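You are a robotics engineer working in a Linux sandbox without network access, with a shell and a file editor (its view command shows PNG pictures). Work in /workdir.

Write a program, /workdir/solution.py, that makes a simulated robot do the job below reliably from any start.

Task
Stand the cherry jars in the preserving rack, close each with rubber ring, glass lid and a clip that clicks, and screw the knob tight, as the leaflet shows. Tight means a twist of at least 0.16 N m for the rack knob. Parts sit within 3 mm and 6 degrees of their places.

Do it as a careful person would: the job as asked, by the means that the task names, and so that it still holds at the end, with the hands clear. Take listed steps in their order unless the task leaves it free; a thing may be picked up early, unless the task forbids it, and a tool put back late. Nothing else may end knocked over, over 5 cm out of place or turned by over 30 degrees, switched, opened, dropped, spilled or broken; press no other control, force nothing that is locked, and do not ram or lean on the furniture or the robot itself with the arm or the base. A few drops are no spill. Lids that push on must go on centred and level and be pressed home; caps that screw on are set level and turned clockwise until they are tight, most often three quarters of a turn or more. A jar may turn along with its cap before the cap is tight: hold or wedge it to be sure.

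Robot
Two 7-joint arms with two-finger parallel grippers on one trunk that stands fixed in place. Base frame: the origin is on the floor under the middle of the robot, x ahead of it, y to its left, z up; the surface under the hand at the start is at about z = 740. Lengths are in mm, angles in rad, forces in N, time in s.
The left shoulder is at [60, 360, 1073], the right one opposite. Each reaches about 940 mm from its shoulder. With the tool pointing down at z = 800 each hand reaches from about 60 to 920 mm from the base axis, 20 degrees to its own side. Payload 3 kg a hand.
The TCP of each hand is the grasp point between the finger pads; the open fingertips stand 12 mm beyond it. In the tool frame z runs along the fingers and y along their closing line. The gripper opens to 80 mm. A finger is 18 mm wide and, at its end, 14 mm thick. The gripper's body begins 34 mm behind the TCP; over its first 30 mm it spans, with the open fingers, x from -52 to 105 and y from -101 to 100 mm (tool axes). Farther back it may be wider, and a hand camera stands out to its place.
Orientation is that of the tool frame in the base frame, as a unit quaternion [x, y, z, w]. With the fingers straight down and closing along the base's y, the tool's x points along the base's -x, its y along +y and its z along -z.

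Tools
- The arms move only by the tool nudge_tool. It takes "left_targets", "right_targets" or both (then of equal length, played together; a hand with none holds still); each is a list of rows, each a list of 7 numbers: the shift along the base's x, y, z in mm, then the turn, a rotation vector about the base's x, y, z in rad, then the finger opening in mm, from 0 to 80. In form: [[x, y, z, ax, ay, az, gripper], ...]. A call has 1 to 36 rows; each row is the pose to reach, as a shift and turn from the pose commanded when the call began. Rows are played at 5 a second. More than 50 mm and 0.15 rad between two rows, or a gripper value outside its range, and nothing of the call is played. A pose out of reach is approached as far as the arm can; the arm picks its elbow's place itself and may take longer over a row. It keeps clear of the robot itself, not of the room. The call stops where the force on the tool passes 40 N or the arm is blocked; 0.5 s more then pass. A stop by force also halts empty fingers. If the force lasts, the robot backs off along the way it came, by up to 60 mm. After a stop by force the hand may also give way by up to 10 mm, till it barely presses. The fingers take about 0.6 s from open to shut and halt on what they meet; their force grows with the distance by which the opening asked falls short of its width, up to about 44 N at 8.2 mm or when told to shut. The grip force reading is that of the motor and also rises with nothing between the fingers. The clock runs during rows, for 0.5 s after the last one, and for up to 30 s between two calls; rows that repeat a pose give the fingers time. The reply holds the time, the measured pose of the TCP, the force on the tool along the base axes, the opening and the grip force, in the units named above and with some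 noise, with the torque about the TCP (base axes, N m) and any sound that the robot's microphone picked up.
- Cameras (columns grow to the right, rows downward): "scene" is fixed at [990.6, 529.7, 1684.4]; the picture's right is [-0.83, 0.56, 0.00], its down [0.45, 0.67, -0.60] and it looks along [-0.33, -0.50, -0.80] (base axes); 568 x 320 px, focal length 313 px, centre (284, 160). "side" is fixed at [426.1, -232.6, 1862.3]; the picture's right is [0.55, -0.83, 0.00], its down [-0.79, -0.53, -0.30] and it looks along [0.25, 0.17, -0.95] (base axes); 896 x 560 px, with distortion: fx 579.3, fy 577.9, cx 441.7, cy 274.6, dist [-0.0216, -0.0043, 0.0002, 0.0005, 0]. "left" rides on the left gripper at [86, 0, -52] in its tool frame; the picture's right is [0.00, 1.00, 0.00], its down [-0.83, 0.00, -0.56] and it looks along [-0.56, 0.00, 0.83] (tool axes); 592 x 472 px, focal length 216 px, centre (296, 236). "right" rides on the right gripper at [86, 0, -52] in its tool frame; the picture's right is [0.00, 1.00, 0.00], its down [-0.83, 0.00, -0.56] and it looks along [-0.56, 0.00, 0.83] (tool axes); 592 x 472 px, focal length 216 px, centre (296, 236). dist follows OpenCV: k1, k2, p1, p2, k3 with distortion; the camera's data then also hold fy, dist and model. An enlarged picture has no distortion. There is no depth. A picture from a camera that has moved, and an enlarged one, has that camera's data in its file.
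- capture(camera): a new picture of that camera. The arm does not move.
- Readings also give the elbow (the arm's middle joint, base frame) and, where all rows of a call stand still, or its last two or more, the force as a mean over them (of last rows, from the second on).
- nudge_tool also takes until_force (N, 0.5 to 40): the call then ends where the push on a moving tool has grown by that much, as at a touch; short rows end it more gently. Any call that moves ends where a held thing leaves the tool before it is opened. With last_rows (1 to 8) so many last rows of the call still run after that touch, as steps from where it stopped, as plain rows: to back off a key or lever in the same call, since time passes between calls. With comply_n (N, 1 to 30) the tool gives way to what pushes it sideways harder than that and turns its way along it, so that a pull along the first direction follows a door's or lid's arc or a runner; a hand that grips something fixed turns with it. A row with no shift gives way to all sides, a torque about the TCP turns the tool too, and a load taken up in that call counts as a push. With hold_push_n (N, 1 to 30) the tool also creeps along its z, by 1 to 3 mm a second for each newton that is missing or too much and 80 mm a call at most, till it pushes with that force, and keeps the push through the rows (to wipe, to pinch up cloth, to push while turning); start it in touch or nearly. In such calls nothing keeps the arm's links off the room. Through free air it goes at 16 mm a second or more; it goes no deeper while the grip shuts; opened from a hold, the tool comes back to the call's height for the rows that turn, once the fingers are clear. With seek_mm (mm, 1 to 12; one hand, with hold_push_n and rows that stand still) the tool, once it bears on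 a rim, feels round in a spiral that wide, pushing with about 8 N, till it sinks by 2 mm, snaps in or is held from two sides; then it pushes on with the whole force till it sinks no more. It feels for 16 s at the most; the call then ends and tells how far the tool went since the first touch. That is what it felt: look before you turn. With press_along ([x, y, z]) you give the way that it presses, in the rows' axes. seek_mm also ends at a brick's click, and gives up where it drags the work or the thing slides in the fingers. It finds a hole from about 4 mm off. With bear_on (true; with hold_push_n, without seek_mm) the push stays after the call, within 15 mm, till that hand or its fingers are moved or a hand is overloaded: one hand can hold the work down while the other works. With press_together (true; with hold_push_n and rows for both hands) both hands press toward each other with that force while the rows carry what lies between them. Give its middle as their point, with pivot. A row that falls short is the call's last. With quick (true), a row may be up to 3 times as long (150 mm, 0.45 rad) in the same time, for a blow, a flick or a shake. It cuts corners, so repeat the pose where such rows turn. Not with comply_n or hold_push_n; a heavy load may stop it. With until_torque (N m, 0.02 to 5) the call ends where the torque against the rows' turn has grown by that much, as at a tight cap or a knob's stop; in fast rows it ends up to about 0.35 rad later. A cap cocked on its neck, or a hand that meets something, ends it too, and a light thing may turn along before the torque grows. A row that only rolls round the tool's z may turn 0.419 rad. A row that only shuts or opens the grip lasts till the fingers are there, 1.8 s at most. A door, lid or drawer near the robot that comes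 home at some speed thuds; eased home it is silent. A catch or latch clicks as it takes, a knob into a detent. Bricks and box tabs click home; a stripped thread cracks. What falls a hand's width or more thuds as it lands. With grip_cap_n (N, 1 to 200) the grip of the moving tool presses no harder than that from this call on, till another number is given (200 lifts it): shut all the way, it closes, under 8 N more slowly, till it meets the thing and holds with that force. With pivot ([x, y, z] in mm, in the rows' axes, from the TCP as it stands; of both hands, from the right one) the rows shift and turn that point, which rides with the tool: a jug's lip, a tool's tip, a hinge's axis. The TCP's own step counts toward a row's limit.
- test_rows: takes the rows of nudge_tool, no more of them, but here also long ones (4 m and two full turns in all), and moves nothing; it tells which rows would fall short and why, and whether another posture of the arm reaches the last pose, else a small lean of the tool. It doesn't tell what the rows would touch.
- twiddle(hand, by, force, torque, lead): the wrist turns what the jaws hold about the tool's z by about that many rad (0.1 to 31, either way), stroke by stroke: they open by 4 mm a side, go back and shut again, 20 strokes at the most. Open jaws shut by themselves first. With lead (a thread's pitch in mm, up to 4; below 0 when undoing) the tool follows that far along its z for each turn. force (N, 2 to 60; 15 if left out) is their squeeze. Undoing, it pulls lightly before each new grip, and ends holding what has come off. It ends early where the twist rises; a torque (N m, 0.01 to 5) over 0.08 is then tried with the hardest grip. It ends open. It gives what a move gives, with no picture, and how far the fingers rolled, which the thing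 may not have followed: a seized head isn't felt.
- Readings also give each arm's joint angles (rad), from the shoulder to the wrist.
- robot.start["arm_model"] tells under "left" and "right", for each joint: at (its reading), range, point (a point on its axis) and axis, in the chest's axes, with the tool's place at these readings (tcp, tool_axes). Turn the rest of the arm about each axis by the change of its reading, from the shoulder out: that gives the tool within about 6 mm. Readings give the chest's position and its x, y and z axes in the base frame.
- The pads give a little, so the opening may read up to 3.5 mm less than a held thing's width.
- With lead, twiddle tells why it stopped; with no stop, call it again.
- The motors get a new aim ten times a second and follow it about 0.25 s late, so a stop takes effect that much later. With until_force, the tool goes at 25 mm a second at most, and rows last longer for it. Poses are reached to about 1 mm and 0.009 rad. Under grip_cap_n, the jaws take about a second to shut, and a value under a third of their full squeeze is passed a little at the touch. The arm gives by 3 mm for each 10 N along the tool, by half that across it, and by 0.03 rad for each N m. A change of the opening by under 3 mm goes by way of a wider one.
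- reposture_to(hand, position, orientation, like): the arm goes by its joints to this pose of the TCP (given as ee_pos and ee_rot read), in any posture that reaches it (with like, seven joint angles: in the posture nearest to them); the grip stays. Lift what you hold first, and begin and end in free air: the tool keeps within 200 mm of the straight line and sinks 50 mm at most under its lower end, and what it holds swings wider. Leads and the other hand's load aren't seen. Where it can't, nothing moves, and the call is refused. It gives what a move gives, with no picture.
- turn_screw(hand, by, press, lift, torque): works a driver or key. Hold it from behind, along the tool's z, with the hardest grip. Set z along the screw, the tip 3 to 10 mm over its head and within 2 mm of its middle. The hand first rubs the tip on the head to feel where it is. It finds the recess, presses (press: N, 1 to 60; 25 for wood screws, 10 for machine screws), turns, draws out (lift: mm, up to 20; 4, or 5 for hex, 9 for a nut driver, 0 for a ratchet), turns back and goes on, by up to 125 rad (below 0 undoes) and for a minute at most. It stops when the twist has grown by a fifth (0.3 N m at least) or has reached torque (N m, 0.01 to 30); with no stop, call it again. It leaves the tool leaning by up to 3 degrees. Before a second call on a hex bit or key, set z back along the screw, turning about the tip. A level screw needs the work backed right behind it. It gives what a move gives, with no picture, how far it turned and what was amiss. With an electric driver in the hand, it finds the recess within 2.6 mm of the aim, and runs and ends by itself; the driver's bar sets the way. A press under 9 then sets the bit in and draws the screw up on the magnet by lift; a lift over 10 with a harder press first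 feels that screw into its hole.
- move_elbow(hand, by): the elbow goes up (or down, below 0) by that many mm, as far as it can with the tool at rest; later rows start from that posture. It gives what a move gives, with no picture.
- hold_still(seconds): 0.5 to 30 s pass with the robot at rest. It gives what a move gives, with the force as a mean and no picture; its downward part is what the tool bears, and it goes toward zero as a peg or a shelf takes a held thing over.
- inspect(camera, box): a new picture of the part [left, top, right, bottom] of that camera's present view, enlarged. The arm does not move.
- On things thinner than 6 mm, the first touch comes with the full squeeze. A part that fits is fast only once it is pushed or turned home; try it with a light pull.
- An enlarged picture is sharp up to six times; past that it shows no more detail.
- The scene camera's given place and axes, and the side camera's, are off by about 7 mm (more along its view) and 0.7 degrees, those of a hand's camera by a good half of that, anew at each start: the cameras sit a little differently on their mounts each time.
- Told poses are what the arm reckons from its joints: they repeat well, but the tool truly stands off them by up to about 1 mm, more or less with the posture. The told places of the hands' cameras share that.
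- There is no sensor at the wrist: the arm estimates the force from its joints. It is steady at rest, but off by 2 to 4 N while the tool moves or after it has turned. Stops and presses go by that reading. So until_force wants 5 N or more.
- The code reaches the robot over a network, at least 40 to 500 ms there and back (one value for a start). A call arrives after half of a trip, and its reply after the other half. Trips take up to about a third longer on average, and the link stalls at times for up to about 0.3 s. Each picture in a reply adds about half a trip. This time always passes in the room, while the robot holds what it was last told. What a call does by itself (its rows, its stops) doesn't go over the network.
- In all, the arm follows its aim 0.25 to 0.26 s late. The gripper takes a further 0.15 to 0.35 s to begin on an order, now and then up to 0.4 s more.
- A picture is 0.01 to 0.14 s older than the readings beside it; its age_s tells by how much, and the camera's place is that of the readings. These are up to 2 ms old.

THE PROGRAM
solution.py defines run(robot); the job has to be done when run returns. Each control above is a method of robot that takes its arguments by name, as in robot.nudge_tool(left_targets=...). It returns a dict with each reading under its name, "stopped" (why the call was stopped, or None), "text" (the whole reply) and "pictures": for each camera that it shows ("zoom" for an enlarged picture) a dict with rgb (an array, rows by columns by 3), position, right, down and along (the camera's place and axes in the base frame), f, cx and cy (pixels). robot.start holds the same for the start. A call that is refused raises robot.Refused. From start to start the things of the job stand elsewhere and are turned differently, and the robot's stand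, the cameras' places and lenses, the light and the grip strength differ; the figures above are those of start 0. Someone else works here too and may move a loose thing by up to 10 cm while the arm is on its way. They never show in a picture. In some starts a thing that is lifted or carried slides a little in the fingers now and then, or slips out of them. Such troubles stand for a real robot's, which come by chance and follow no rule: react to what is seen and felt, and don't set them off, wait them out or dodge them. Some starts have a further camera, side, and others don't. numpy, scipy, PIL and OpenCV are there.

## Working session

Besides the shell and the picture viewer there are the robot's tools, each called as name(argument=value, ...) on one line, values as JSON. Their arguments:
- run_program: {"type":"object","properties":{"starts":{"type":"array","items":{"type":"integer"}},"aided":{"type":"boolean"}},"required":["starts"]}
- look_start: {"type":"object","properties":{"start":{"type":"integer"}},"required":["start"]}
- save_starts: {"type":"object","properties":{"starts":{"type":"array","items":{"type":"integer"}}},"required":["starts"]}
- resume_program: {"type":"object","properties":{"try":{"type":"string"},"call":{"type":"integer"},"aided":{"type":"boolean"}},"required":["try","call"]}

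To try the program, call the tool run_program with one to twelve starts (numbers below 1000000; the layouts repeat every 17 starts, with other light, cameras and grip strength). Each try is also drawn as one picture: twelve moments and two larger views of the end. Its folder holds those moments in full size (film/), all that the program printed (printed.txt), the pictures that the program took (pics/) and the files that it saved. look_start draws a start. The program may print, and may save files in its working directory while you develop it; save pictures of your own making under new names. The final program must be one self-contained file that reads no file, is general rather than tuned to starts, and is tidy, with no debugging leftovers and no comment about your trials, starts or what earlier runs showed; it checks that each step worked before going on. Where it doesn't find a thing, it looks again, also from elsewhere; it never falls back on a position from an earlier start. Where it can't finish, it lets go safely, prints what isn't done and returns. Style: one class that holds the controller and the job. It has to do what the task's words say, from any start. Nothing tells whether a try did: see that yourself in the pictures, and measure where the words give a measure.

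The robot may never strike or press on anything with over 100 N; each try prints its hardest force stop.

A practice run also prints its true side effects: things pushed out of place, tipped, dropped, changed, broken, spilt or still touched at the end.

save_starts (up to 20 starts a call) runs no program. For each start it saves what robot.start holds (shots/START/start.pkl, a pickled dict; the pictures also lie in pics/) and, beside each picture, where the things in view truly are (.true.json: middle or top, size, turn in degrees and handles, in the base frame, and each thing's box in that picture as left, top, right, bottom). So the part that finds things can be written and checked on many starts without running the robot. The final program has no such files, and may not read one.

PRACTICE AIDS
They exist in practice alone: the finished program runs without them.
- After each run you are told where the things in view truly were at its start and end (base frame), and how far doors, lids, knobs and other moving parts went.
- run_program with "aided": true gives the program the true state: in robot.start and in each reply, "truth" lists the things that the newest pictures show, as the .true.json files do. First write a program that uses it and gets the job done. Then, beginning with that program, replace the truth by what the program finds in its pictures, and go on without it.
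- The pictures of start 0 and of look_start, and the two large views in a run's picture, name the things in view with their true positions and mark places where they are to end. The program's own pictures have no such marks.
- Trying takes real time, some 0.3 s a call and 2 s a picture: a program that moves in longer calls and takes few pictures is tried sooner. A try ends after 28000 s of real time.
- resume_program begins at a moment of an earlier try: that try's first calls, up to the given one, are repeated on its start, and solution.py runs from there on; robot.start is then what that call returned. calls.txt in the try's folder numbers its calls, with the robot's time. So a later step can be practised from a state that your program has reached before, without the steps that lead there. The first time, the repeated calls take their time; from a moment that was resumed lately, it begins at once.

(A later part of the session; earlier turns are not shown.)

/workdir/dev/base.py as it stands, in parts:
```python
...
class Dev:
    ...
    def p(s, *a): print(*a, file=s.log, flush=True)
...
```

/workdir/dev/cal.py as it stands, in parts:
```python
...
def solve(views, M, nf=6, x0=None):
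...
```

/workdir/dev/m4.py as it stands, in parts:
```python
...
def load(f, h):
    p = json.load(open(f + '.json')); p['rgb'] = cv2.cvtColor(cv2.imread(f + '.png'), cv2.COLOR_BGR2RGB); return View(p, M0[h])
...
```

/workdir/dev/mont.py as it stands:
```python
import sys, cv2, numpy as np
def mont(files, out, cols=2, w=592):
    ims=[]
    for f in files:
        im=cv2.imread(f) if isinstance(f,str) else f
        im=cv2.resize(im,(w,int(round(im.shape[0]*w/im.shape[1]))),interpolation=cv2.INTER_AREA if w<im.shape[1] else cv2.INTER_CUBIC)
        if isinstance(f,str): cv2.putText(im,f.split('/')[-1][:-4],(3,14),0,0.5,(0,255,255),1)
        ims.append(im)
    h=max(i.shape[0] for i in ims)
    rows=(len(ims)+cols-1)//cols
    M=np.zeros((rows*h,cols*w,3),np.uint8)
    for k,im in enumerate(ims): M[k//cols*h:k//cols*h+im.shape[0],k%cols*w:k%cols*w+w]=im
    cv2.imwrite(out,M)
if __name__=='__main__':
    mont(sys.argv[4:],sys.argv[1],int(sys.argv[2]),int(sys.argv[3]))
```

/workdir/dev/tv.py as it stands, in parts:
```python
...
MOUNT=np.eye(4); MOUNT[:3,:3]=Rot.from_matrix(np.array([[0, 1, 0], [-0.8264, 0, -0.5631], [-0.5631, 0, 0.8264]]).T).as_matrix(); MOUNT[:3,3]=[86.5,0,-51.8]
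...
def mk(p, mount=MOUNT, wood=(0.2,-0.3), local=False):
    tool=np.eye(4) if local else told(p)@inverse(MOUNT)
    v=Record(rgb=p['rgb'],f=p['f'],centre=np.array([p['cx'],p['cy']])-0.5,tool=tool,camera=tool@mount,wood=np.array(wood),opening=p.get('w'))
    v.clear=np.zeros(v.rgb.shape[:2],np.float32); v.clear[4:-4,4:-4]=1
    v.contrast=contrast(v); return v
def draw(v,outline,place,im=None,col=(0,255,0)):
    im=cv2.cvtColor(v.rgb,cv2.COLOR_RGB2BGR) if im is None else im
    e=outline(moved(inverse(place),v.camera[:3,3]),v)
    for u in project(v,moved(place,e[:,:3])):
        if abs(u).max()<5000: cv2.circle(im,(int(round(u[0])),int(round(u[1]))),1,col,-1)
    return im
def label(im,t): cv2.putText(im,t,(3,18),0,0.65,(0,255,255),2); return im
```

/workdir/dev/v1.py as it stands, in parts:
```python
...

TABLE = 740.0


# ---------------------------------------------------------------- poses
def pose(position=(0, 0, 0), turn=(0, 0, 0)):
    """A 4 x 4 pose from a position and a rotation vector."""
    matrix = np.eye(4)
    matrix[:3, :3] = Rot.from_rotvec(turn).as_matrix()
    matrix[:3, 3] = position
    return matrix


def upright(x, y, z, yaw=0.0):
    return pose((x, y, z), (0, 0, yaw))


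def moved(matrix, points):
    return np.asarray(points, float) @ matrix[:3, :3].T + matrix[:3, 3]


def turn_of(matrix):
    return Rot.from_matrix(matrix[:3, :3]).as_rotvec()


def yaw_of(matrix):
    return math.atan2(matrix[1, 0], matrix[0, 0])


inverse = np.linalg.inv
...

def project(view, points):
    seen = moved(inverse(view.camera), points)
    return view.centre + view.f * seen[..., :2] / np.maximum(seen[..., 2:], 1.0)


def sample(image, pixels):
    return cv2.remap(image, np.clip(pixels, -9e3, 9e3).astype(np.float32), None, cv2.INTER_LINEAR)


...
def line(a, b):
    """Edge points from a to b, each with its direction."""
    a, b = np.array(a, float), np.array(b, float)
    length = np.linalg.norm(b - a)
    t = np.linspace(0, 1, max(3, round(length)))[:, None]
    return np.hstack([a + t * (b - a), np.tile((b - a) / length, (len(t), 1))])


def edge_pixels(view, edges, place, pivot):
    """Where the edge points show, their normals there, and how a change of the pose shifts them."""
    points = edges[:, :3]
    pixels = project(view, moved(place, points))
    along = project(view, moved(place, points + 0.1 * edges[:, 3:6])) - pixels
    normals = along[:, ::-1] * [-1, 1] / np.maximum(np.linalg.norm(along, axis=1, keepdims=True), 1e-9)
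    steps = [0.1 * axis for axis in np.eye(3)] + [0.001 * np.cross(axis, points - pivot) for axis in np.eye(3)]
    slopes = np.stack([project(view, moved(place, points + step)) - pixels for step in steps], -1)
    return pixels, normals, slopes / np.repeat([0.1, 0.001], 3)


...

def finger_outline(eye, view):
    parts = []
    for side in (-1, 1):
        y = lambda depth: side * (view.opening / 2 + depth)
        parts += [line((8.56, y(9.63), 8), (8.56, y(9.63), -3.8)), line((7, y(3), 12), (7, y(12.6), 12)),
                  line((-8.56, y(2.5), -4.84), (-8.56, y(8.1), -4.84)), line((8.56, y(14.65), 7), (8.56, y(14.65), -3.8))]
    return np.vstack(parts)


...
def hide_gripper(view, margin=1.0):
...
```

```bash
cd /workdir/dev; python3 - <<'E'
s=open('v1.py').read()
a=s.index('def edge_pixels('); b=s.index('def finger_outline(')
s=s[:a]+'''def circle(radius, z, corners=48):
    """The corners of a regular polygon about the z axis."""
    angle = (np.arange(corners) + 0.5) * 2 * np.pi / corners
    return np.stack([radius * np.cos(angle), radius * np.sin(angle), np.full(corners, z)], 1)


def chain(corners):
    return np.vstack([line(a, b) for a, b in zip(corners, corners[1:])])


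def loop(corners):
    return chain([*corners, corners[0]])


def arc(eye, radius, z, side=1):
    """The half of a circle that is near the eye (side 1) or far from it (side -1)."""
    edges = loop(circle(radius, z))
    return edges[side * edges[:, :2] @ eye[:2] > 0.15 * radius * np.linalg.norm(eye[:2])]


def silhouette(eye, *rings):
    """The outline of the convex body around some points."""
    corners = np.vstack(rings)
    rays = corners - eye
    flat = Rot.align_vectors([[0, 0, 1]], [rays.mean(0)])[0].apply(rays)
    return loop(corners[cv2.convexHull((flat[:, :2] / flat[:, 2:]).astype(np.float32), returnPoints=False)[:, 0]])


def changed(place, change, pivot):
    return place @ pose(pivot + change[:3], change[3:]) @ pose(-pivot)


def edge_pixels(view, edges, place, pivot):
    """Where the edge points show, their normals there, and how a change of the pose shifts them."""
    pixels = project(view, moved(place, edges[:, :3]))
    along = project(view, moved(place, edges[:, :3] + 0.1 * edges[:, 3:])) - pixels
    normals = along[:, ::-1] * [-1, 1] / np.maximum(np.linalg.norm(along, axis=1, keepdims=True), 1e-9)
    slopes = [project(view, moved(changed(place, step, pivot), edges[:, :3])) - pixels for step in np.eye(6) / 1000]
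    return pixels, normals, 1000 * np.stack(slopes, -1)


def scan(views, outlines, place, pivot, reach):
    """The change of the pose within reach that lays the most edge points on edges, with the grid's steps."""
    outlines = [edges[::len(edges) // 300 + 1] for edges in outlines]
    sights = [edge_pixels(view, edges, place, pivot) for view, edges in zip(views, outlines)]
    speed = np.max([np.median(np.linalg.norm(slopes, axis=1), axis=0) for _, _, slopes in sights], 0)
    grain = 2.0
    while np.prod(2 * np.ceil(reach * speed / grain) + 1) > 12000:
        grain *= 1.2
    counts = np.ceil(reach * speed / grain).astype(int)
    grid = np.stack(np.meshgrid(*[np.linspace(-r, r, 2 * n + 1) for r, n in zip(reach, counts)]), -1).reshape(-1, 6)
    turns, score = Rot.from_rotvec(grid[:, 3:]).as_matrix(), np.zeros(len(grid))
    for view, edges, (_, normals, _) in zip(views, outlines, sights):
        smooth = cv2.GaussianBlur(view.contrast, (0, 0), 1.3)
        gx, gy = (cv2.Sobel(smooth, -1, dx, 1 - dx, scale=1 / 8) for dx in (1, 0))
        sector = np.round(np.arctan2(normals[:, 1], normals[:, 0]) * 12 / np.pi).astype(int) % 12
        for k in np.unique(sector):
            c, s = math.cos(k * np.pi / 12), math.sin(k * np.pi / 12)
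            across, along = (np.linalg.norm(a * gx + b * gy, axis=2) for a, b in ((c, s), (-s, c)))
            strength = np.maximum(across - 1.5 * along, 0)
            strength = cv2.dilate(strength / (strength + FAINT) * view.clear, np.ones((2 * int(grain / 2) + 1,) * 2))
            points = (edges[sector == k, :3] - pivot) @ turns.transpose(0, 2, 1) + pivot + grid[:, None, :3]
            score += sample(cv2.GaussianBlur(strength, (0, 0), grain / 3), project(view, points, place)).sum(1)
    return grid[score.argmax()], grain, reach / np.maximum(counts, 1)


def nearest_edges(view, pixels, normals, width):
    """For each point, how far along its normal the likeliest edge lies, and how much that edge counts."""
    offsets = np.arange(-12, 12.1, 0.5)
    across = pixels[:, None] + offsets[:, None] * normals[:, None]
    profile = np.mean([sample(view.contrast, across + k * normals[:, None, ::-1] * [-1, 1]) for k in range(-2, 3)], 0)
    slope = 2 * np.linalg.norm(gaussian_filter1d(profile, 2.0, axis=1, order=1), axis=2)
    before, here, after = slope[:, :-2], slope[:, 1:-1], slope[:, 2:]
    merit = (here > before) * (here >= after) * here / (here + FAINT) / (1 + (offsets[1:-1] / width) ** 2)
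    best = np.arange(len(merit)), merit.argmax(1)
    bend = np.maximum(2 * here[best] - before[best] - after[best], 1e-6)
    gap = offsets[1:-1][best[1]] + 0.25 * np.clip((after[best] - before[best]) / bend, -1, 1)
    return gap, merit[best] / (1 + (gap / width) ** 2)


def fit(views, outline, place, spread, pivot=(0, 0, 0)):
    """The pose near place at which an outline matches the pictures, and how well (0 to 1).

    spread is how far the pose may be off along and about its own axes, turning about pivot.
    """
    spread, pivot = np.array(spread, float), np.array(pivot, float)
    outlines = lambda at: [outline(moved(inverse(at), view.camera[:3, 3]), view) for view in views]
    change, reach, grain = np.zeros(6), spread, np.inf
    for _ in range(3):
        if grain > 3:
            at = changed(place, change, pivot)
            step, grain, reach = scan(views, outlines(at), at, pivot, reach)
            change, reach = change + step, np.minimum(1.5 * reach, spread)
    prior = 20 / np.maximum(spread, 1e-6) ** 2
    for width in (6, 4, 3, 2, 2, 2, 2, 2):
        at = changed(place, change, pivot)
        matrix, pull, weights = np.diag(prior), -prior * change, []
        for view, edges in zip(views, outlines(at)):
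            pixels, normals, slopes = edge_pixels(view, edges, at, pivot)
            seen = sample(view.clear, pixels[None])[0] > 0.99
            gap, weight = nearest_edges(view, pixels, normals, width)
            rows = np.einsum('ni,nij->nj', normals, slopes)
            matrix += rows.T @ (rows * (weight * seen)[:, None])
            pull += rows.T @ (weight * seen * gap)
            weights.extend(weight[seen])
        change = change + np.linalg.solve(matrix, pull)
    return changed(place, change, pivot), sum(weights) / max(len(weights), 40)


def jar_outline(eye, view):
    return np.vstack([silhouette(eye, circle(22.5, 3), circle(22.5, 65.5), circle(18, 69.5)),
                      silhouette(eye, circle(23, 0), circle(26, 3), circle(26, 66.5)),
                      silhouette(eye, circle(28, 66.5), circle(28, 72)),
                      arc(eye, 22.5, 65.5), loop(circle(18, 69.5)),
                      silhouette(eye, circle(21.5, 72), circle(21.5, 78.5), circle(19.7, 81)), loop(circle(18.5, 81))])


def ring_outline(eye, view):
    return np.vstack([silhouette(eye, circle(27.25, 0), circle(27.25, 3)), arc(eye, 22.15, 3), arc(eye, 22.15, 0, -1)])


def lid_outline(eye, view):
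    return np.vstack([silhouette(eye, circle(28, 0), circle(28, 11), circle(27, 12))])


def clip_outline(eye, view):
    half = [(7.5, 43), (7.5, 28.7), (14, 28.7), (30.6, 32.5), (30.6, 5), (33, 0)]
    shape = [(-x, z) for x, z in half[::-1]] + half
    sides = [chain([(x, y, z) for x, z in shape]) for y in (-6, 6)]
    return np.vstack(sides + [line((x, -6, z), (x, 6, z)) for x, z in shape if z > 30])


def knob_outline(eye, view):
    return np.vstack([silhouette(eye, circle(9.7, 14, 8), circle(17.25, 20.3, 8), circle(17.25, 37, 8), circle(12.4, 43, 8)),
                      loop(circle(12.4, 43, 8)), arc(eye, 9, 0)])


def stud_outline(eye, view):
    return np.vstack([silhouette(eye, circle(8, 130), circle(8, 134.5)), silhouette(eye, circle(4, 134.5), circle(4, 146), circle(3, 147)),
                      loop(circle(3, 147))])


SEATS = circle(65, 0, 4)


def rack_outline(eye, view):
    parts = [silhouette(eye, circle(100, 0), circle(100, 4))]
    for seat in SEATS:
        collar = np.vstack([silhouette(eye - seat, circle(30.2, 4), circle(30.2, 16.8)), arc(eye - seat, 28.8, 16.8), arc(eye - seat, 26.5, 4, -1)])
        parts.append(collar + [*seat, 0, 0, 0])
    return np.vstack(parts)


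'''+s[b:]
s=s.replace('''def project(view, points):
    seen = moved(inverse(view.camera), points)''','''def project(view, points, place=np.eye(4)):
    seen = moved(inverse(view.camera) @ place, points)''')
s=s.replace('''    t = np.linspace(0, 1, max(3, round(length)))[:, None]
''','''    count = max(1, round(length))
    t = (np.arange(count)[:, None] + 0.5) / count
''').replace('TABLE = 740.0\n','TABLE = 740.0\nFAINT = 0.03\n')
open('v1.py','w').write(s)
E
cat > t5.py <<'E'
from tv import *
P5=pickle.load(open('/workdir/runs/005_start0/pics.pkl','rb')); P7=pickle.load(open('/workdir/runs/007_start0/pics.pkl','rb')); P8=pickle.load(open('/workdir/runs/008_start0/pics.pkl','rb'))
M={}
for h in ('left','right'):
    vs=[mk(p,local=True) for p in P5[:6] if p['hand']==h and p['w']>5]
    P,q=fit(vs,finger_outline,np.eye(4),[14,14,14,0,0,0]); P,q=fit(vs,finger_outline,P,[1,1,1,.01,.01,.01]); M[h]=inverse(P)@MOUNT
    m=inverse(MOUNT)@M[h]; print(h,m[:3,3],turn_of(m)*1e3,q)
W={'left':(0.15,-0.33),'right':(0.27,-0.38)}
def V(p):
    v=mk(p,M[p['hand']],W[p['hand']]); hide_gripper(v,0.3); return v
O=dict(jar=jar_outline,ring=ring_outline,lid=lid_outline,clip=clip_outline,knob=knob_outline,rack=rack_outline,stud=stud_outline)
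GRIP=dict(jar=58,ring=11,lid=14,clip=44,knob=31)
ims=[]
def show(v,k,P,q,t):
    d=draw(v,O[k],P); ims.append(label(d,f'{t} {k} {q:.2f}'))
def standing(p,k,z,t):
    v=V(p); P0=upright(*v.tool[:2,3],740+z,yaw_of(v.tool)+np.pi/2)
    t0=time.time(); P,q=fit([v],O[k],P0,[10,10,1.5,0,0,{'clip':.2,'knob':.4}.get(k,0)])
    print(t,k,'standing',P[:3,3],(inverse(P0)@P)[:3,3],np.degrees(turn_of(inverse(P0)@P)),round(q,2),round(time.time()-t0,1)); show(v,k,P,q,t)
def held(p,k,t):
    v=V(p); P0=upright(*v.tool[:2,3],v.tool[2,3]-GRIP[k],yaw_of(v.tool)+np.pi/2)
    t0=time.time(); P,q=fit([v],O[k],P0,[1,7,7,.3,0.03,{'clip':.05,'knob':.4}.get(k,0)],(0,0,GRIP[k]))
    print(t,k,'held',(inverse(P0)@P)[:3,3],np.degrees(turn_of(inverse(P0)@P)),round(q,2),round(time.time()-t0,1)); show(v,k,P,q,t)
if __name__=='__main__':
    standing(P5[6],'jar',0,6); standing(P5[11],'clip',0,11); standing(P5[16],'ring',16,16); standing(P5[25],'knob',0,25)
    held(P5[8],'jar',8); held(P7[0],'jar',0); held(P7[8],'ring',8); held(P8[1],'lid',1); held(P8[9],'clip',9); held(P8[14],'clip',14); held(P5[27],'knob',27); held(P8[24],'knob',24)
    mont(ims,'/tmp/a.png',3,592)
E
python3 t5.py
```

```text
left [ 1.19  0.77 -2.76] [-1.09 -1.01  1.14] 0.7972216187437942
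right [-0.81  2.99 -4.82] [0.13 2.82 1.33] 0.8304851281796446
6 jar standing [626.91 491.11 738.78] [ 0.69  0.26 -1.22] [-0. -0. -0.] 0.43 0.4
11 clip standing [712.19 189.6  738.48] [ 0.07  0.25 -1.52] [ 0.   -0.   -0.21] 0.51 0.3
16 ring standing [ 543.75 -296.25  756.88] [-0.04 -6.59  0.88] [-0. -0.  0.] 0.62 0.3
25 knob standing [ 596.19 -140.27  738.16] [ 0.57  1.58 -1.84] [-0.    0.    3.11] 0.63 0.5
8 jar held [ 0.64  1.7  -8.52] [-6.37 -0.58 -0.  ] 0.32 0.7
0 jar held [ 0.36 14.62 -6.84] [18.81 -0.85  0.  ] 0.35 0.8
8 ring held [-0.05 -0.73 -0.32] [-0.44  0.7   0.  ] 0.72 0.5
1 lid held [-0.    0.   -1.37] [-0.26  0.07  0.  ] 0.83 0.5
9 clip held [ 0.41  1.55 -1.54] [ 2.14 -1.33 -2.41] 0.48 0.6
14 clip held [-0.68  0.56 -1.64] [2.54 1.42 1.38] 0.49 0.5
27 knob held [ 0.15  2.8  -4.13] [ 0.36 -0.24  3.31] 0.67 0.8
24 knob held [-0.11  4.19 -8.26] [-7.37 -0.03 -4.1 ] 0.39 0.8
```

View /tmp/a.png

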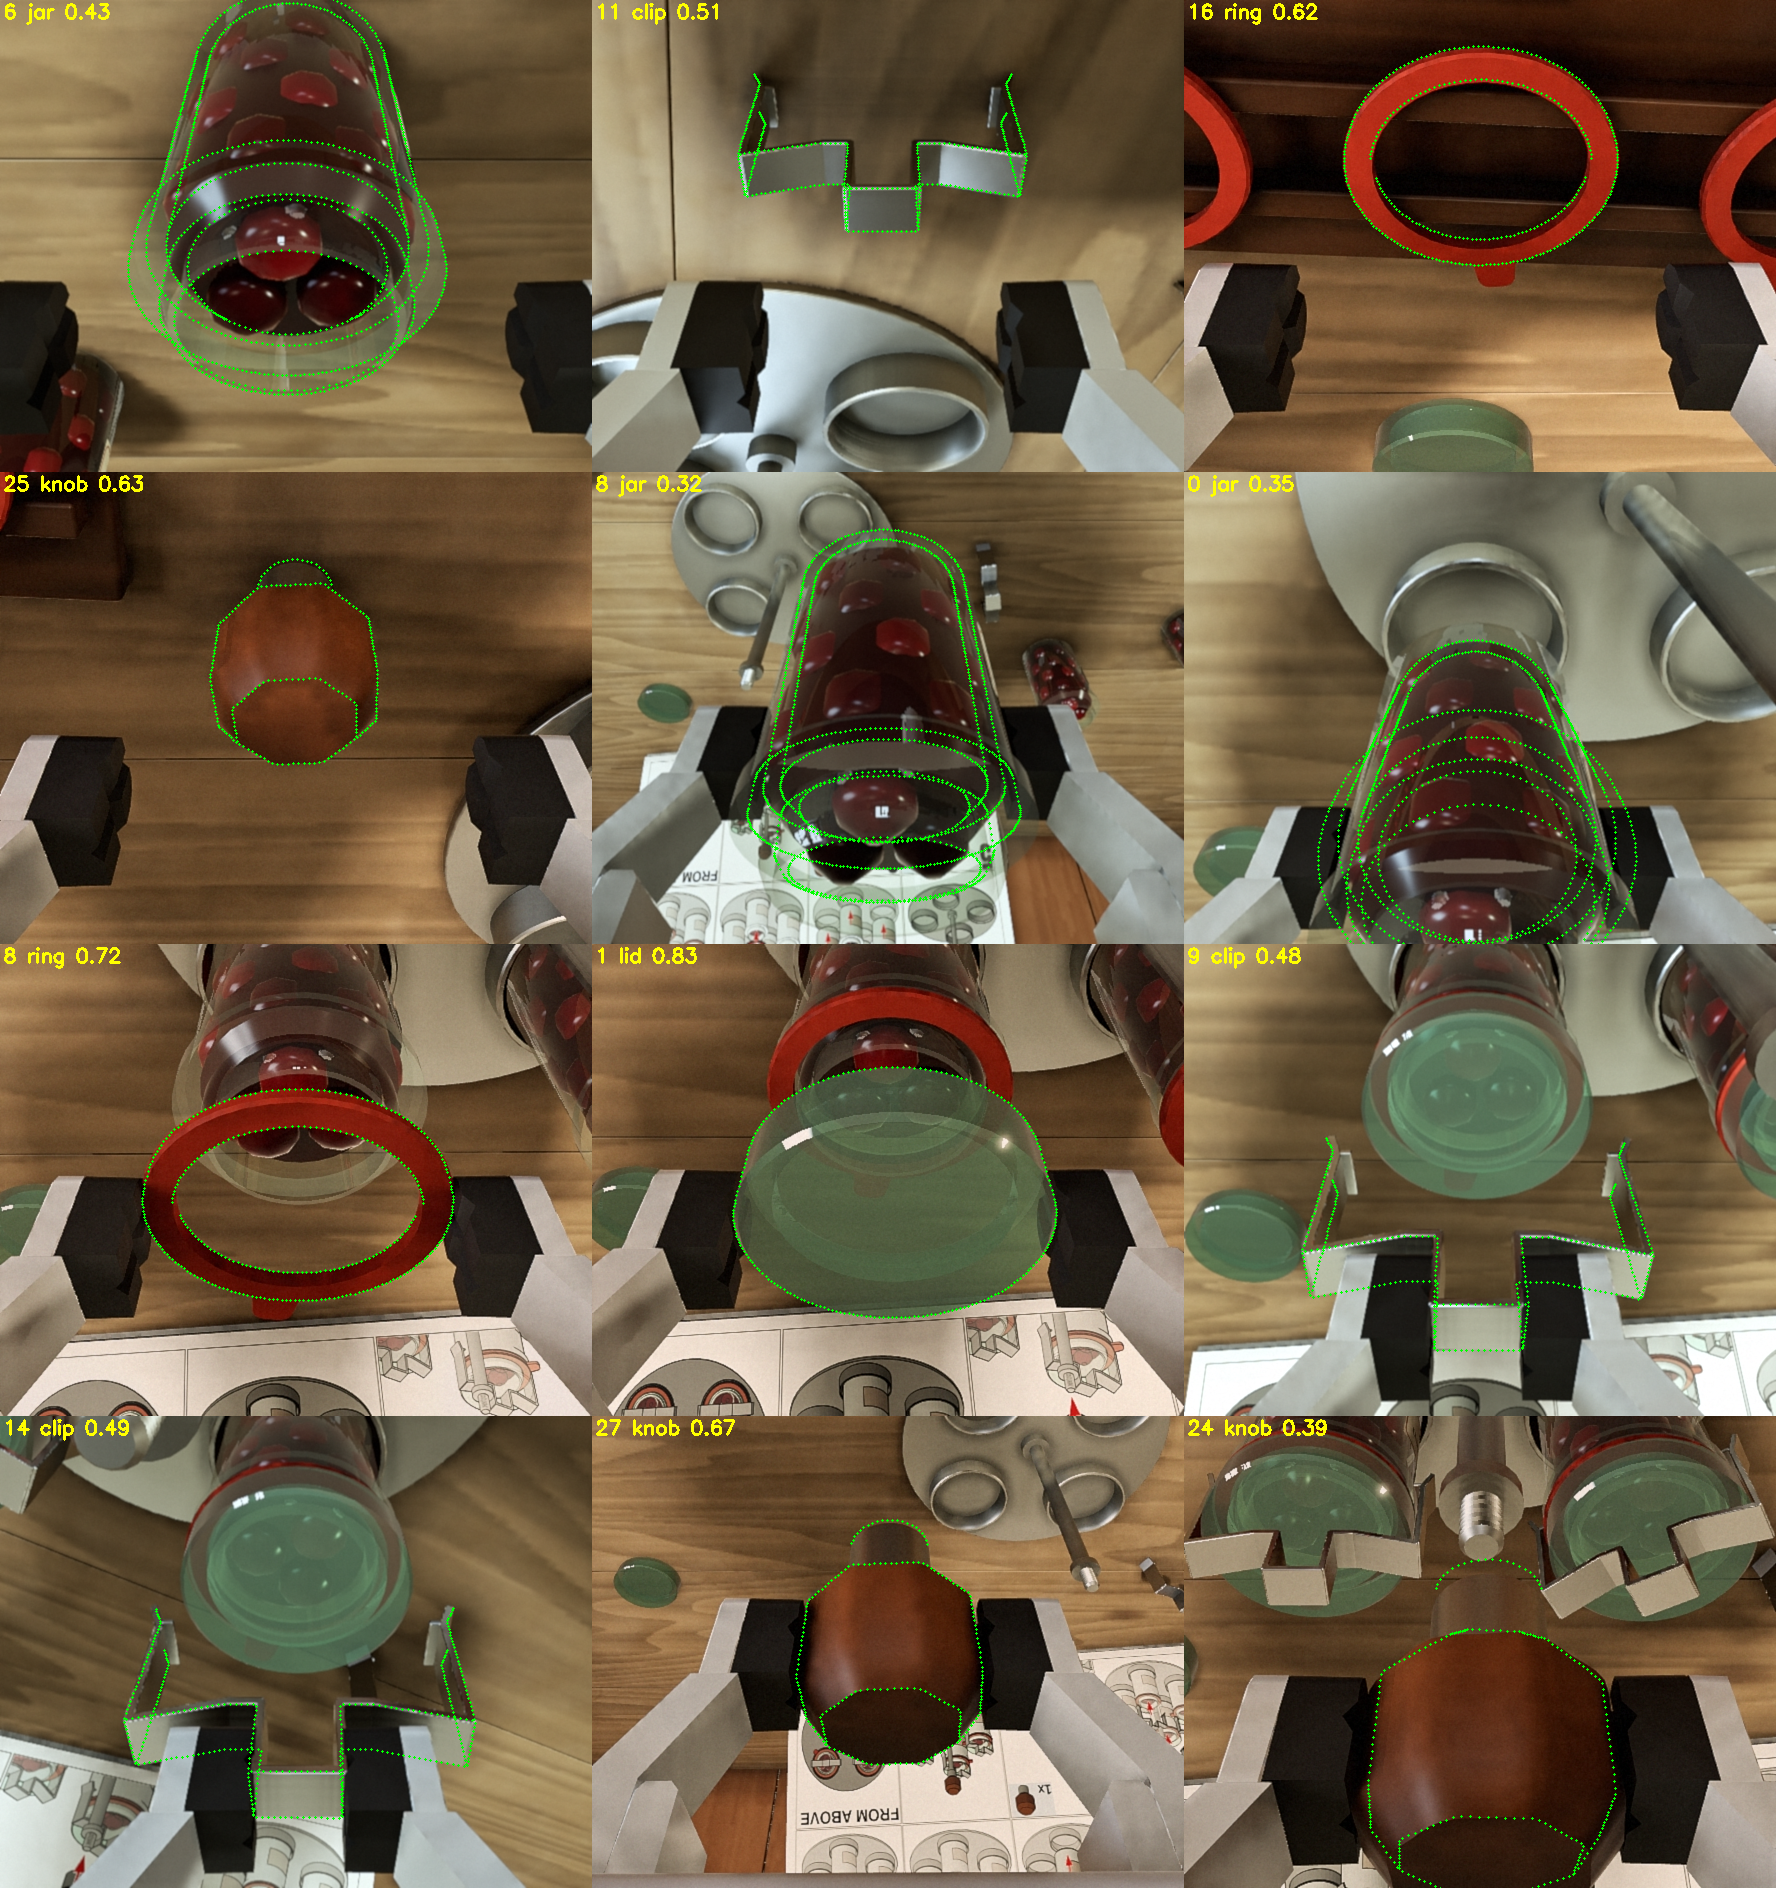

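```bash
cd /workdir/dev; cat > t6.py <<'E'
from t5 import *
ims=[]
for p,k in ((P5[8],'jar'),(P7[0],'jar'),(P8[24],'knob')):
    v=V(p); P0=upright(*v.tool[:2,3],v.tool[2,3]-GRIP[k],yaw_of(v.tool)+np.pi/2)
    g=cv2.cvtColor((255*(v.rgb/255.)**.6).astype(np.uint8),cv2.COLOR_RGB2BGR)
    smooth=cv2.GaussianBlur(v.contrast,(0,0),1.2); e=np.sqrt(sum((cv2.Sobel(smooth,-1,dx,1-dx,scale=1/8)**2).sum(2) for dx in (0,1)))
    E=cv2.cvtColor((255*e/(e+.03)*(.5+.5*v.clear)).astype(np.uint8),cv2.COLOR_GRAY2BGR)
    ims+=[g,E,draw(v,O[k],P0,g.copy())]
mont(ims,'/tmp/a.png',3,640)
E
python3 t6.py
```

```text
left [ 1.19  0.77 -2.76] [-1.09 -1.01  1.14] 0.7972216187437942
right [-0.81  2.99 -4.82] [0.13 2.82 1.33] 0.8304851281796446
```

View /tmp/a.png

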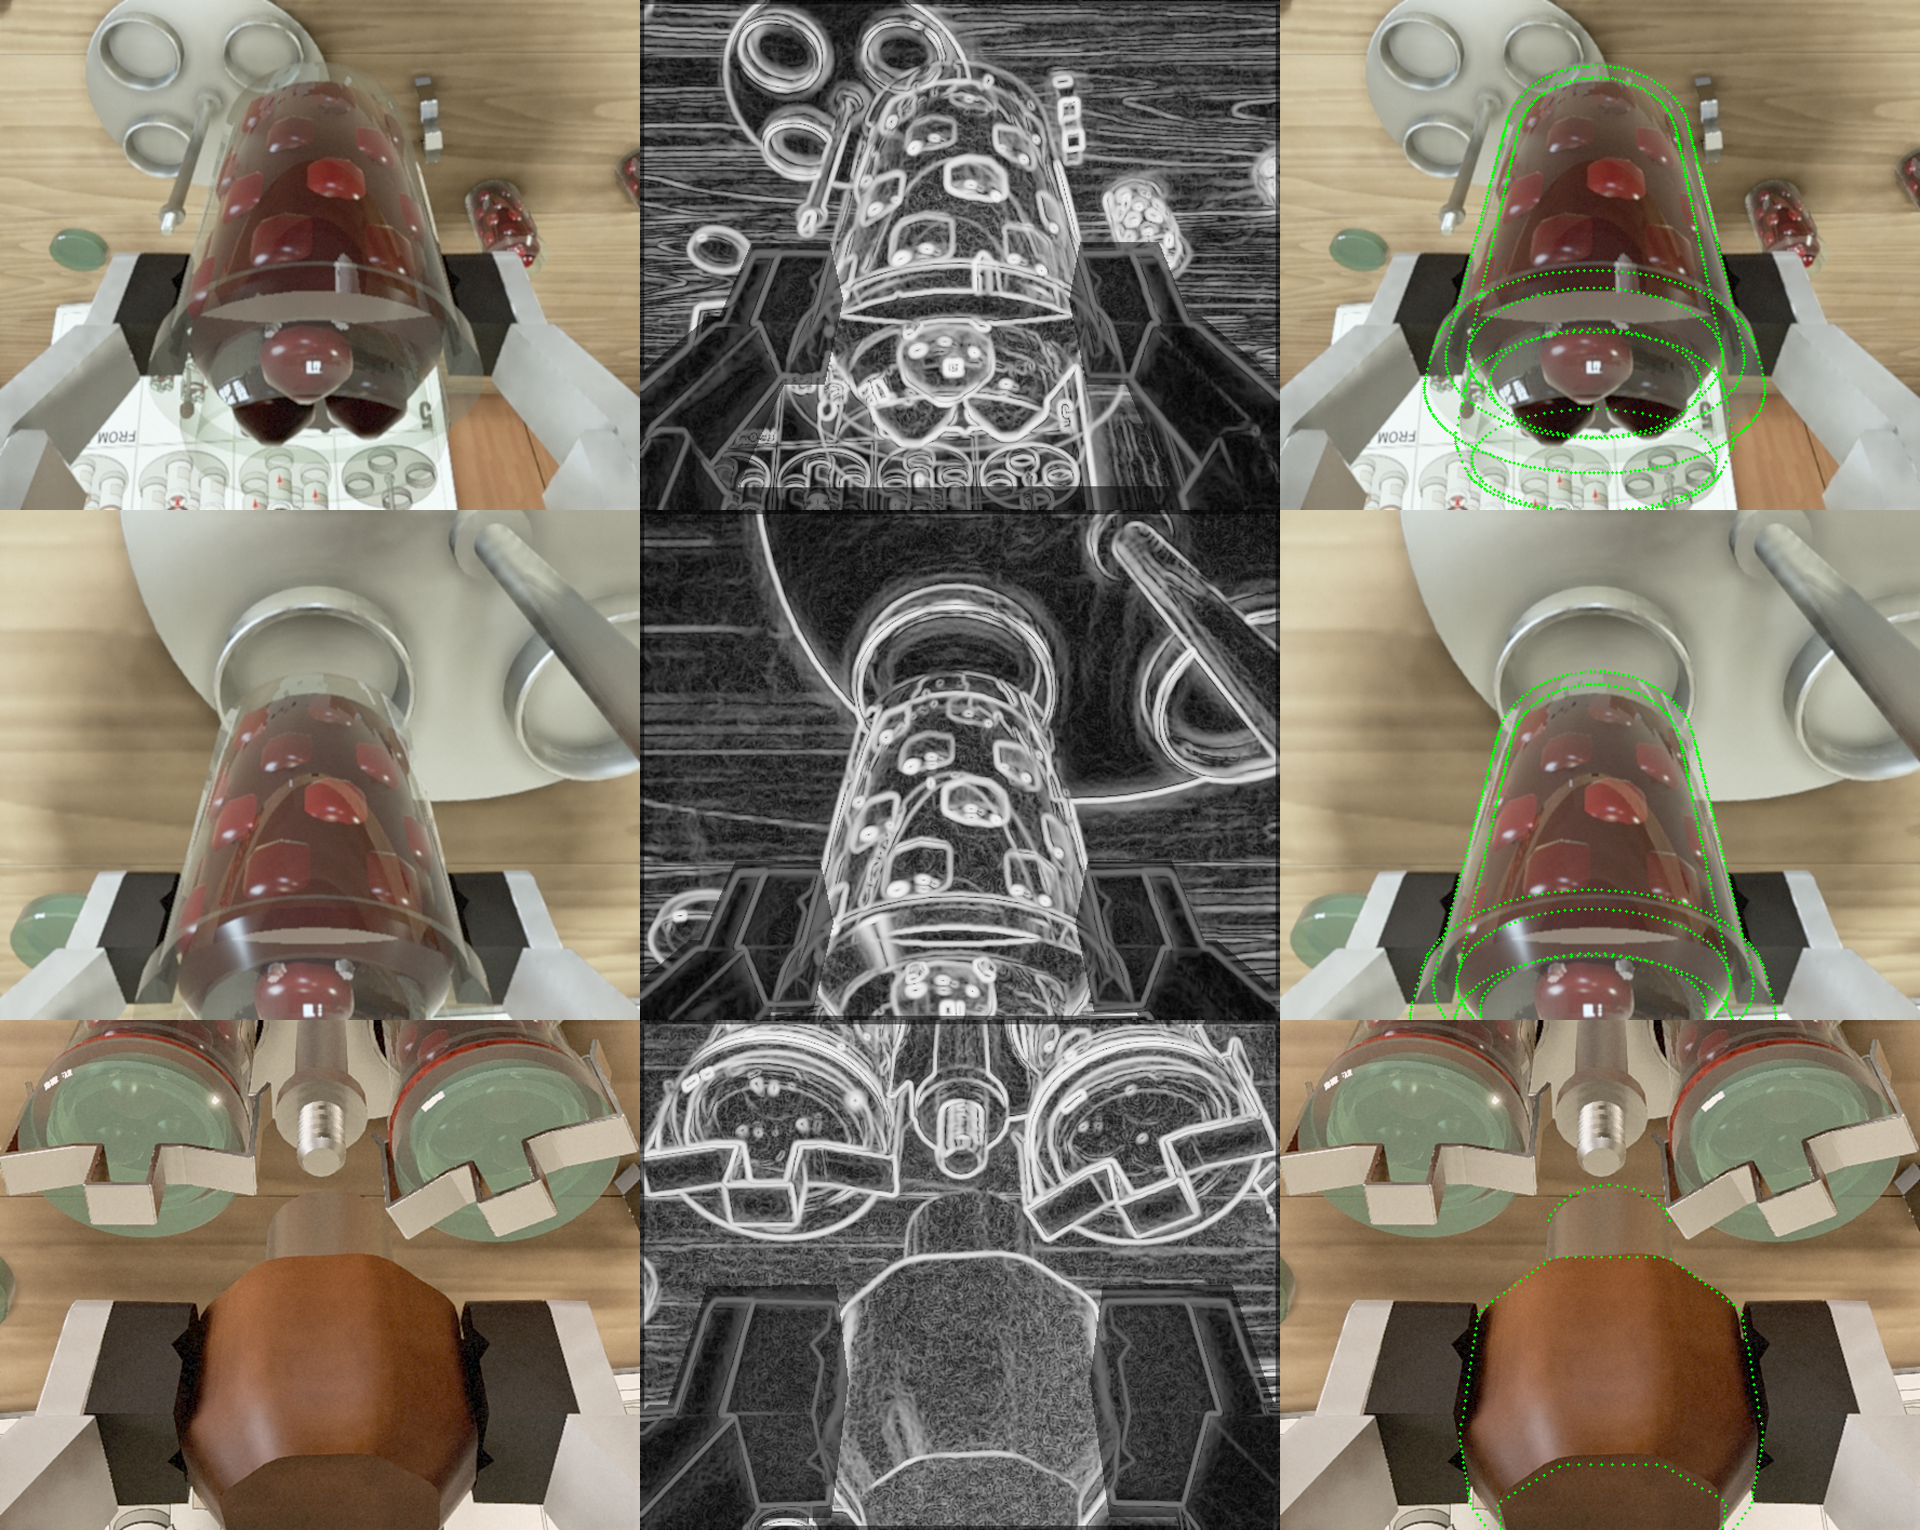

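```bash
cd /workdir; cat dev/e6.py | head -70; sed -n 1,40p runs/008_start0/log.txt | cut -c1-210; grep -n -i "twid\|twist\|rolled" runs/008_start0/log.txt | cut -c1-600; grep -rn "test_rows" dev/e*.py | head -3
```

```text
def run(robot):
    d = Dev(robot)
    T = lambda n: [t for t in robot.start['truth'] if t['name'] == n]
    yaw = -0.025
    C = np.array([698.4, 10.7])
    seats = [C + 65 * np.array([math.cos(yaw + a), math.sin(yaw + a)]) for a in np.radians([-45, 45, -135, 135])]
    def grip(h, g, cap=None):
        d.grip[h] = g
        kw = {} if cap is None else dict(grip_cap_n=cap)
        r = d.call('nudge_tool', **{h + '_targets': [[0, 0, 0, 0, 0, 0, g]] * 2}, **kw); d.show(h, r); return r
    def pick(h, p, y, g0, cap):
        d.go(h, [*d.pos(h)[:2], 990])
        d.go(h, [p[0], p[1], 990], down(y), g0)
        d.go(h, [p[0], p[1], p[2] + 30], down(y), hold=1)
        d.go(h, p, down(y), step=15, hold=1)
        grip(h, 0, cap)
        d.go(h, [p[0], p[1], 990], down(y))
    def place(h, s, z, y, g0, name, dz, half, f=8, hover=25):
        d.go(h, [*s, 990], down(y))
        d.go(h, [*s, z + hover], down(y), hold=1)
        d.tag = name + '_hover'; d.zoom(h, [*s, z + dz + hover / 2], half)
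        d.go(h, [*s, z + 6], down(y), step=10, hold=1)
        d.go(h, [*s, z - 4], down(y), step=2, hold=1, until_force=f)
        d.show(h, d.call('hold_still', seconds=0.5))
        if g0 is None: return
        grip(h, g0)
        d.go(h, [*s, z + 40], down(y), hold=1)
        d.tag = name + '_done'; d.zoom(h, [*s, z + dz], half)
        d.go(h, [*s, 990], down(y))

    def near(h, n, p):
        r = d.call('capture', camera=h)
        ts = [t for t in r['truth'] if t['name'] == n]
        t = min(ts, key=lambda t: np.hypot(t['centre'][0] - p[0], t['centre'][1] - p[1]))
        d.p('near', t)
        return t
    for s, p in zip(seats[:3], ([688, -305], [666, -482], [846, -319])):
        d.go('right', [p[0] - 20, p[1], 900], down(), 72)
        t = near('right', 'glass jar lid', p)
        pick('right', [*t['centre'][:2], 754], 0, 72, 20); place('right', s, 744 + 75 + 14, 0, 64, 'lid', -8, 45)
    d.go('right', [500, -450, 1080])
    for s, p, y, y2 in zip(seats[:3], ([713, 189], [529, -57], [841, 158]), (-80, 42, -30), (0, 0.5, -1.57)):
        pick('left', [*p, 784], math.radians(y), 30, 40)
        z = 744 + 87 - 27.3 + 44
        d.go('left', [*s, 990], down(y2))
        d.go('left', [*s, z + 40], down(y2), hold=1)
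        d.tag = 'clip_hover'; d.zoom('left', [*s, z], 50)
        d.go('left', [*s, z + 28], down(y2), step=8, hold=1)
        for dz in (24, 20, 16, 12, 8, 5, 2, 0, -2, -4):
            d.go('left', [*s, z + dz], down(y2), step=2, hold=2)
            if dz in (20, 8, -2): d.tag = 'clip_%d' % dz; d.zoom('left', [*s, z - 20], 45)
        grip('left', 30)
        d.go('left', [*s, z + 40], down(y2), hold=1)
        d.tag = 'clip_done'; d.zoom('left', [*s, z - 20], 45)
        d.go('left', [*s, 990], down(y2))
    d.go('left', [500, 450, 1080])
    pick('right', [595, -139.5, 771], 0, 55, 30)
    d.go('right', [*C, 990], down(0))
    d.go('right', [*C, 887 + 31 + 15], down(0), hold=1)
    d.tag = 'knob_hover'; d.zoom('right', [*C, 905], 35)
    d.go('right', [*C, 887 + 31 - 10], down(0), step=2, hold=1, until_force=6)
    d.tag = 'knob_on'; d.zoom('right', [*C, 895], 35)
    d.p('MARK', d.n)
    for k in range(3):
        r = d.call('twiddle', hand='right', by=31, force=15, torque=0.25, lead=1.25); d.show('right', r)
        d.tag = 'knob_tw'; d.zoom('right', [*C, 895], 35)
    d.go('right', [*C, 990], None, 60)
    d.save()
1 t 199.0 right [668.3, -303.5, 900.6] [0.   0.11 0.11] F [1.5, 2.1, 1.4] T [-0.12, 0.11, -0.01] w 72.1 0.1 None [] []
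near {'name': 'glass jar lid', 'centre': [688.0, -305.0, 746.0], 'size': [56.0, 56.0, 12.0], 'yaw': -59.0, 'tilt': 0, 'foot_top_z': [740.0, 752.0]}
3 t 200.2 right [668.3, -303.6, 989.6] [0.   0.   0.23] F [-0.2, 0.3, -1.2] T [-0.07, -0.09, -0.17] w 72.1 0.0 None [] []
4 t 201.1 right [688.2, -305.5, 990.3] [ 0.11  0.   -0.34] F [-0.7, 2.1, -0.4] T [-0.05, 0.09, -0.14] w 72.1 0.0 None [] []
5 t 202.9 right [687.4, -304.6, 783.2] [-0.34 -0.23  0.34] F [-0.7, 1.5, -0.1] T [0.08, -0.01, -0.05] w 72.1 0.0 None [] []
6 t 204.2 right [688.2, -305.5, 754.7] [ 0.    0.11 -0.23] F [1.2, 2.5, -0.3] T [-0.08, 0.06, -0.12] w 72.1 0.0 None [] []
7 t 206.6 right [688.1, -305.5, 754.5] [ 0.    0.11 -0.23] F [0.4, 2.4, 0.7] T [-0.06, 0.01, -0.07] w 54.9 17.0 None [] []
8 t 208.5 right [687.6, -305.0, 989.1] [ 0.    0.23 -0.23] F [-0.3, 2.2, -1.6] T [-0.03, -0.12, -0.06] w 54.9 17.4 None [] []
9 t 210.5 right [744.1, -36.7, 990.5] [0.   0.   0.34] F [0.3, 1.2, -0.9] T [-0.06, 0.11, -0.15] w 54.9 17.3 None [] []
10 t 212.0 right [743.2, -36.0, 858.3] [0.11 0.   0.34] F [-0.2, 2.0, -1.0] T [-0.02, -0.1, -0.19] w 54.9 17.0 None [] []
11 zoom right [np.float64(743.1986495880813), np.float64(-36.39650724930998), 837.5] 2.63 times; it has an f, cx and cy of its own
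12 t 213.5 right [743.0, -35.9, 838.8] [ 0.11  0.   -0.23] F [0.4, 1.3, -0.3] T [-0.02, 0.08, -0.04] w 54.9 16.8 None [] []
13 t 215.4 right [743.4, -36.1, 833.6] [ 0.    0.   -0.23] F [-2.3, -0.5, 6.5] T [-0.14, -0.08, -0.09] w 54.9 17.3 None [] []
14 t 216.5 right [743.3, -36.1, 833.6] [ 0.   -0.23 -0.23] F [-1.0, 0.5, 5.7] T [0.0, -0.13, -0.08] w 54.9 16.6 None [] []
15 t 218.2 right [743.4, -36.1, 833.6] [ 0.   -0.11 -0.23] F [0.0, 0.3, -0.1] T [0.08, -0.15, -0.03] w 64.0 0.0 None [] []
16 t 219.2 right [743.2, -36.7, 868.9] [-0.11  0.    0.34] F [-0.1, -0.2, -0.2] T [0.17, -0.21, -0.01] w 64.0 0.0 None [] []
17 zoom right [np.float64(743.1986495880813), np.float64(-36.39650724930998), 825] 3.10 times; it has an f, cx and cy of its own
18 t 220.7 right [742.6, -37.1, 989.2] [ 0.   -0.11 -0.23] F [-0.7, -0.4, -0.1] T [0.0, -0.13, -0.05] w 64.0 0.1 None [] []
19 t 223.5 right [645.3, -481.6, 900.7] [ 0.23 -0.11 -0.11] F [-1.1, 0.0, -1.1] T [0.05, -0.19, -0.15] w 72.1 0.2 None [] []
near {'name': 'glass jar lid', 'centre': [666.0, -482.0, 746.0], 'size': [56.0, 56.0, 12.0], 'yaw': -80.0, 'tilt': 0, 'foot_top_z': [740.0, 752.0]}
21 t 224.8 right [646.1, -482.0, 989.7] [ 0.   -0.23 -0.23] F [-0.2, 0.1, -1.0] T [0.13, -0.04, -0.14] w 72.1 0.0 None [] []
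22 t 225.6 right [666.0, -481.5, 990.1] [0.23 0.34 0.23] F [0.1, -1.2, -0.7] T [0.09, -0.02, -0.23] w 72.1 0.1 None [] []
23 t 227.5 right [666.3, -482.3, 783.8] [0.   0.11 0.23] F [0.7, 0.1, 0.0] T [0.12, -0.06, -0.08] w 72.1 0.1 None [] []
24 t 228.7 right [665.2, -481.7, 754.5] [ 0.    0.   -0.34] F [0.6, 0.2, -1.0] T [0.04, 0.03, -0.13] w 72.1 0.1 None [] []
25 t 230.8 right [665.7, -481.9, 754.6] [-0.23 -0.34 -0.34] F [-0.5, -1.3, -0.4] T [0.15, -0.12, -0.09] w 54.9 17.4 None [] []
26 t 232.6 right [666.0, -481.9, 989.8] [0.23 0.23 0.  ] F [0.1, -0.4, -1.3] T [0.15, 0.07, -0.26] w 54.9 17.2 None [] []
27 t 236.8 right [743.9, 47.4, 989.9] [0.   0.11 0.34] F [1.1, -0.2, -1.1] T [0.03, -0.1, -0.06] w 54.9 17.5 None ['right hand out of reach, approached as far as the arm can: row 13 (row 13: the arm is stretche
28 t 238.4 right [745.9, 54.6, 858.1] [-0.34 -0.11 -0.11] F [-0.6, -0.7, -0.7] T [0.07, -0.1, -0.3] w 54.9 17.3 None [] []
29 zoom right [np.float64(745.49650724931), np.float64(55.498649588081236), 837.5] 2.63 times; it has an f, cx and cy of its own
30 t 240.7 right [745.1, 55.9, 838.3] [ 0.34  0.11 -0.11] F [0.4, -0.8, -1.3] T [0.23, 0.06, -0.18] w 54.9 16.7 None [] []
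31 t 242.5 right [745.6, 56.1, 833.5] [-0.23 -0.34 -0.23] F [-1.7, 0.0, 6.2] T [-0.27, 0.09, 0.03] w 54.9 16.9 None [] []
32 t 243.6 right [745.6, 56.1, 833.4] [-0.23 -0.34 -0.23] F [-2.0, -0.1, 6.0] T [-0.25, 0.02, 0.0] w 54.9 17.0 None [] []
33 t 245.5 right [745.6, 56.1, 833.4] [-0.23 -0.34 -0.11] F [-0.9, 0.4, 1.1] T [-0.11, -0.02, 0.08] w 64.0 0.1 None [] []
34 t 246.7 right [745.6, 55.3, 869.1] [ 0.11  0.   -0.23] F [0.7, 0.9, 0.3] T [-0.04, 0.03, -0.01] w 64.0 0.1 None [] []
35 zoom right [np.float64(745.49650724931), np.float64(55.498649588081236), 825] 3.10 times; it has an f, cx and cy of its own
36 t 248.3 right [744.3, 55.0, 962.7] [0.   0.11 0.34] F [-0.2, -0.4, 0.1] T [-0.16, 0.04, 0.13] w 64.0 0.0 None ['right hand out of reach, approached as far as the arm can: row 3 (row 3: the arm is stretched; 
37 t 251.1 right [825.9, -318.9, 898.9] [0.23 0.34 0.11] F [0.2, 0.2, -0.3] T [-0.21, 0.03, 0.1] w 72.1 0.1 None [] []
near {'name': 'glass jar lid', 'centre': [846.0, -319.0, 746.0], 'size': [56.0, 56.0, 12.0], 'yaw': 149.0, 'tilt': 0, 'foot_top_z': [740.0, 752.0]}
39 t 252.5 right [825.5, -318.9, 990.9] [0.   0.23 0.  ] F [-0.7, -0.3, 0.2] T [0.1, -0.33, 0.04] w 72.1 0.1 None [] []
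40 t 253.5 right [846.6, -318.9, 988.8] [-0.23 -0.23  0.  ] F [-1.2, 0.3, 0.0] T [-0.14, -0.32, 0.15] w 72.1 0.1 None [] []
150:149 t 469.9 right [698.2, 10.3, 913.5] [ -0.12  -0.12 -81.24] F [-1.8, -0.4, -0.4] T [-0.24, -0.28, -0.15] w 51.4 0.1 None ['fingers rolled: 17.104', 'strokes: 6'] []
152:151 t 537.9 right [698.2, 11.0, 911.4] [  0.75   0.25 -82.3 ] F [-1.4, 0.1, 0.2] T [-0.09, -0.22, -0.05] w 51.1 0.0 None ['fingers rolled: 15.708', 'strokes: 6'] []
154:153 t 578.5 right [698.5, 10.2, 910.1] [ -0.11  -0.23 -10.78] F [-0.9, -0.7, -0.3] T [0.14, -0.14, 0.03] w 50.8 0.1 the twist at the wrist rose to the torque asked for ['fingers rolled: 5.445', 'strokes: 4', 'stopped: the twist at the wrist rose to the torque asked for'] []
dev/e4.py:7:        r = d.call('test_rows', **{h + '_targets': [[float(x) for x in q] for q in rows]})
```

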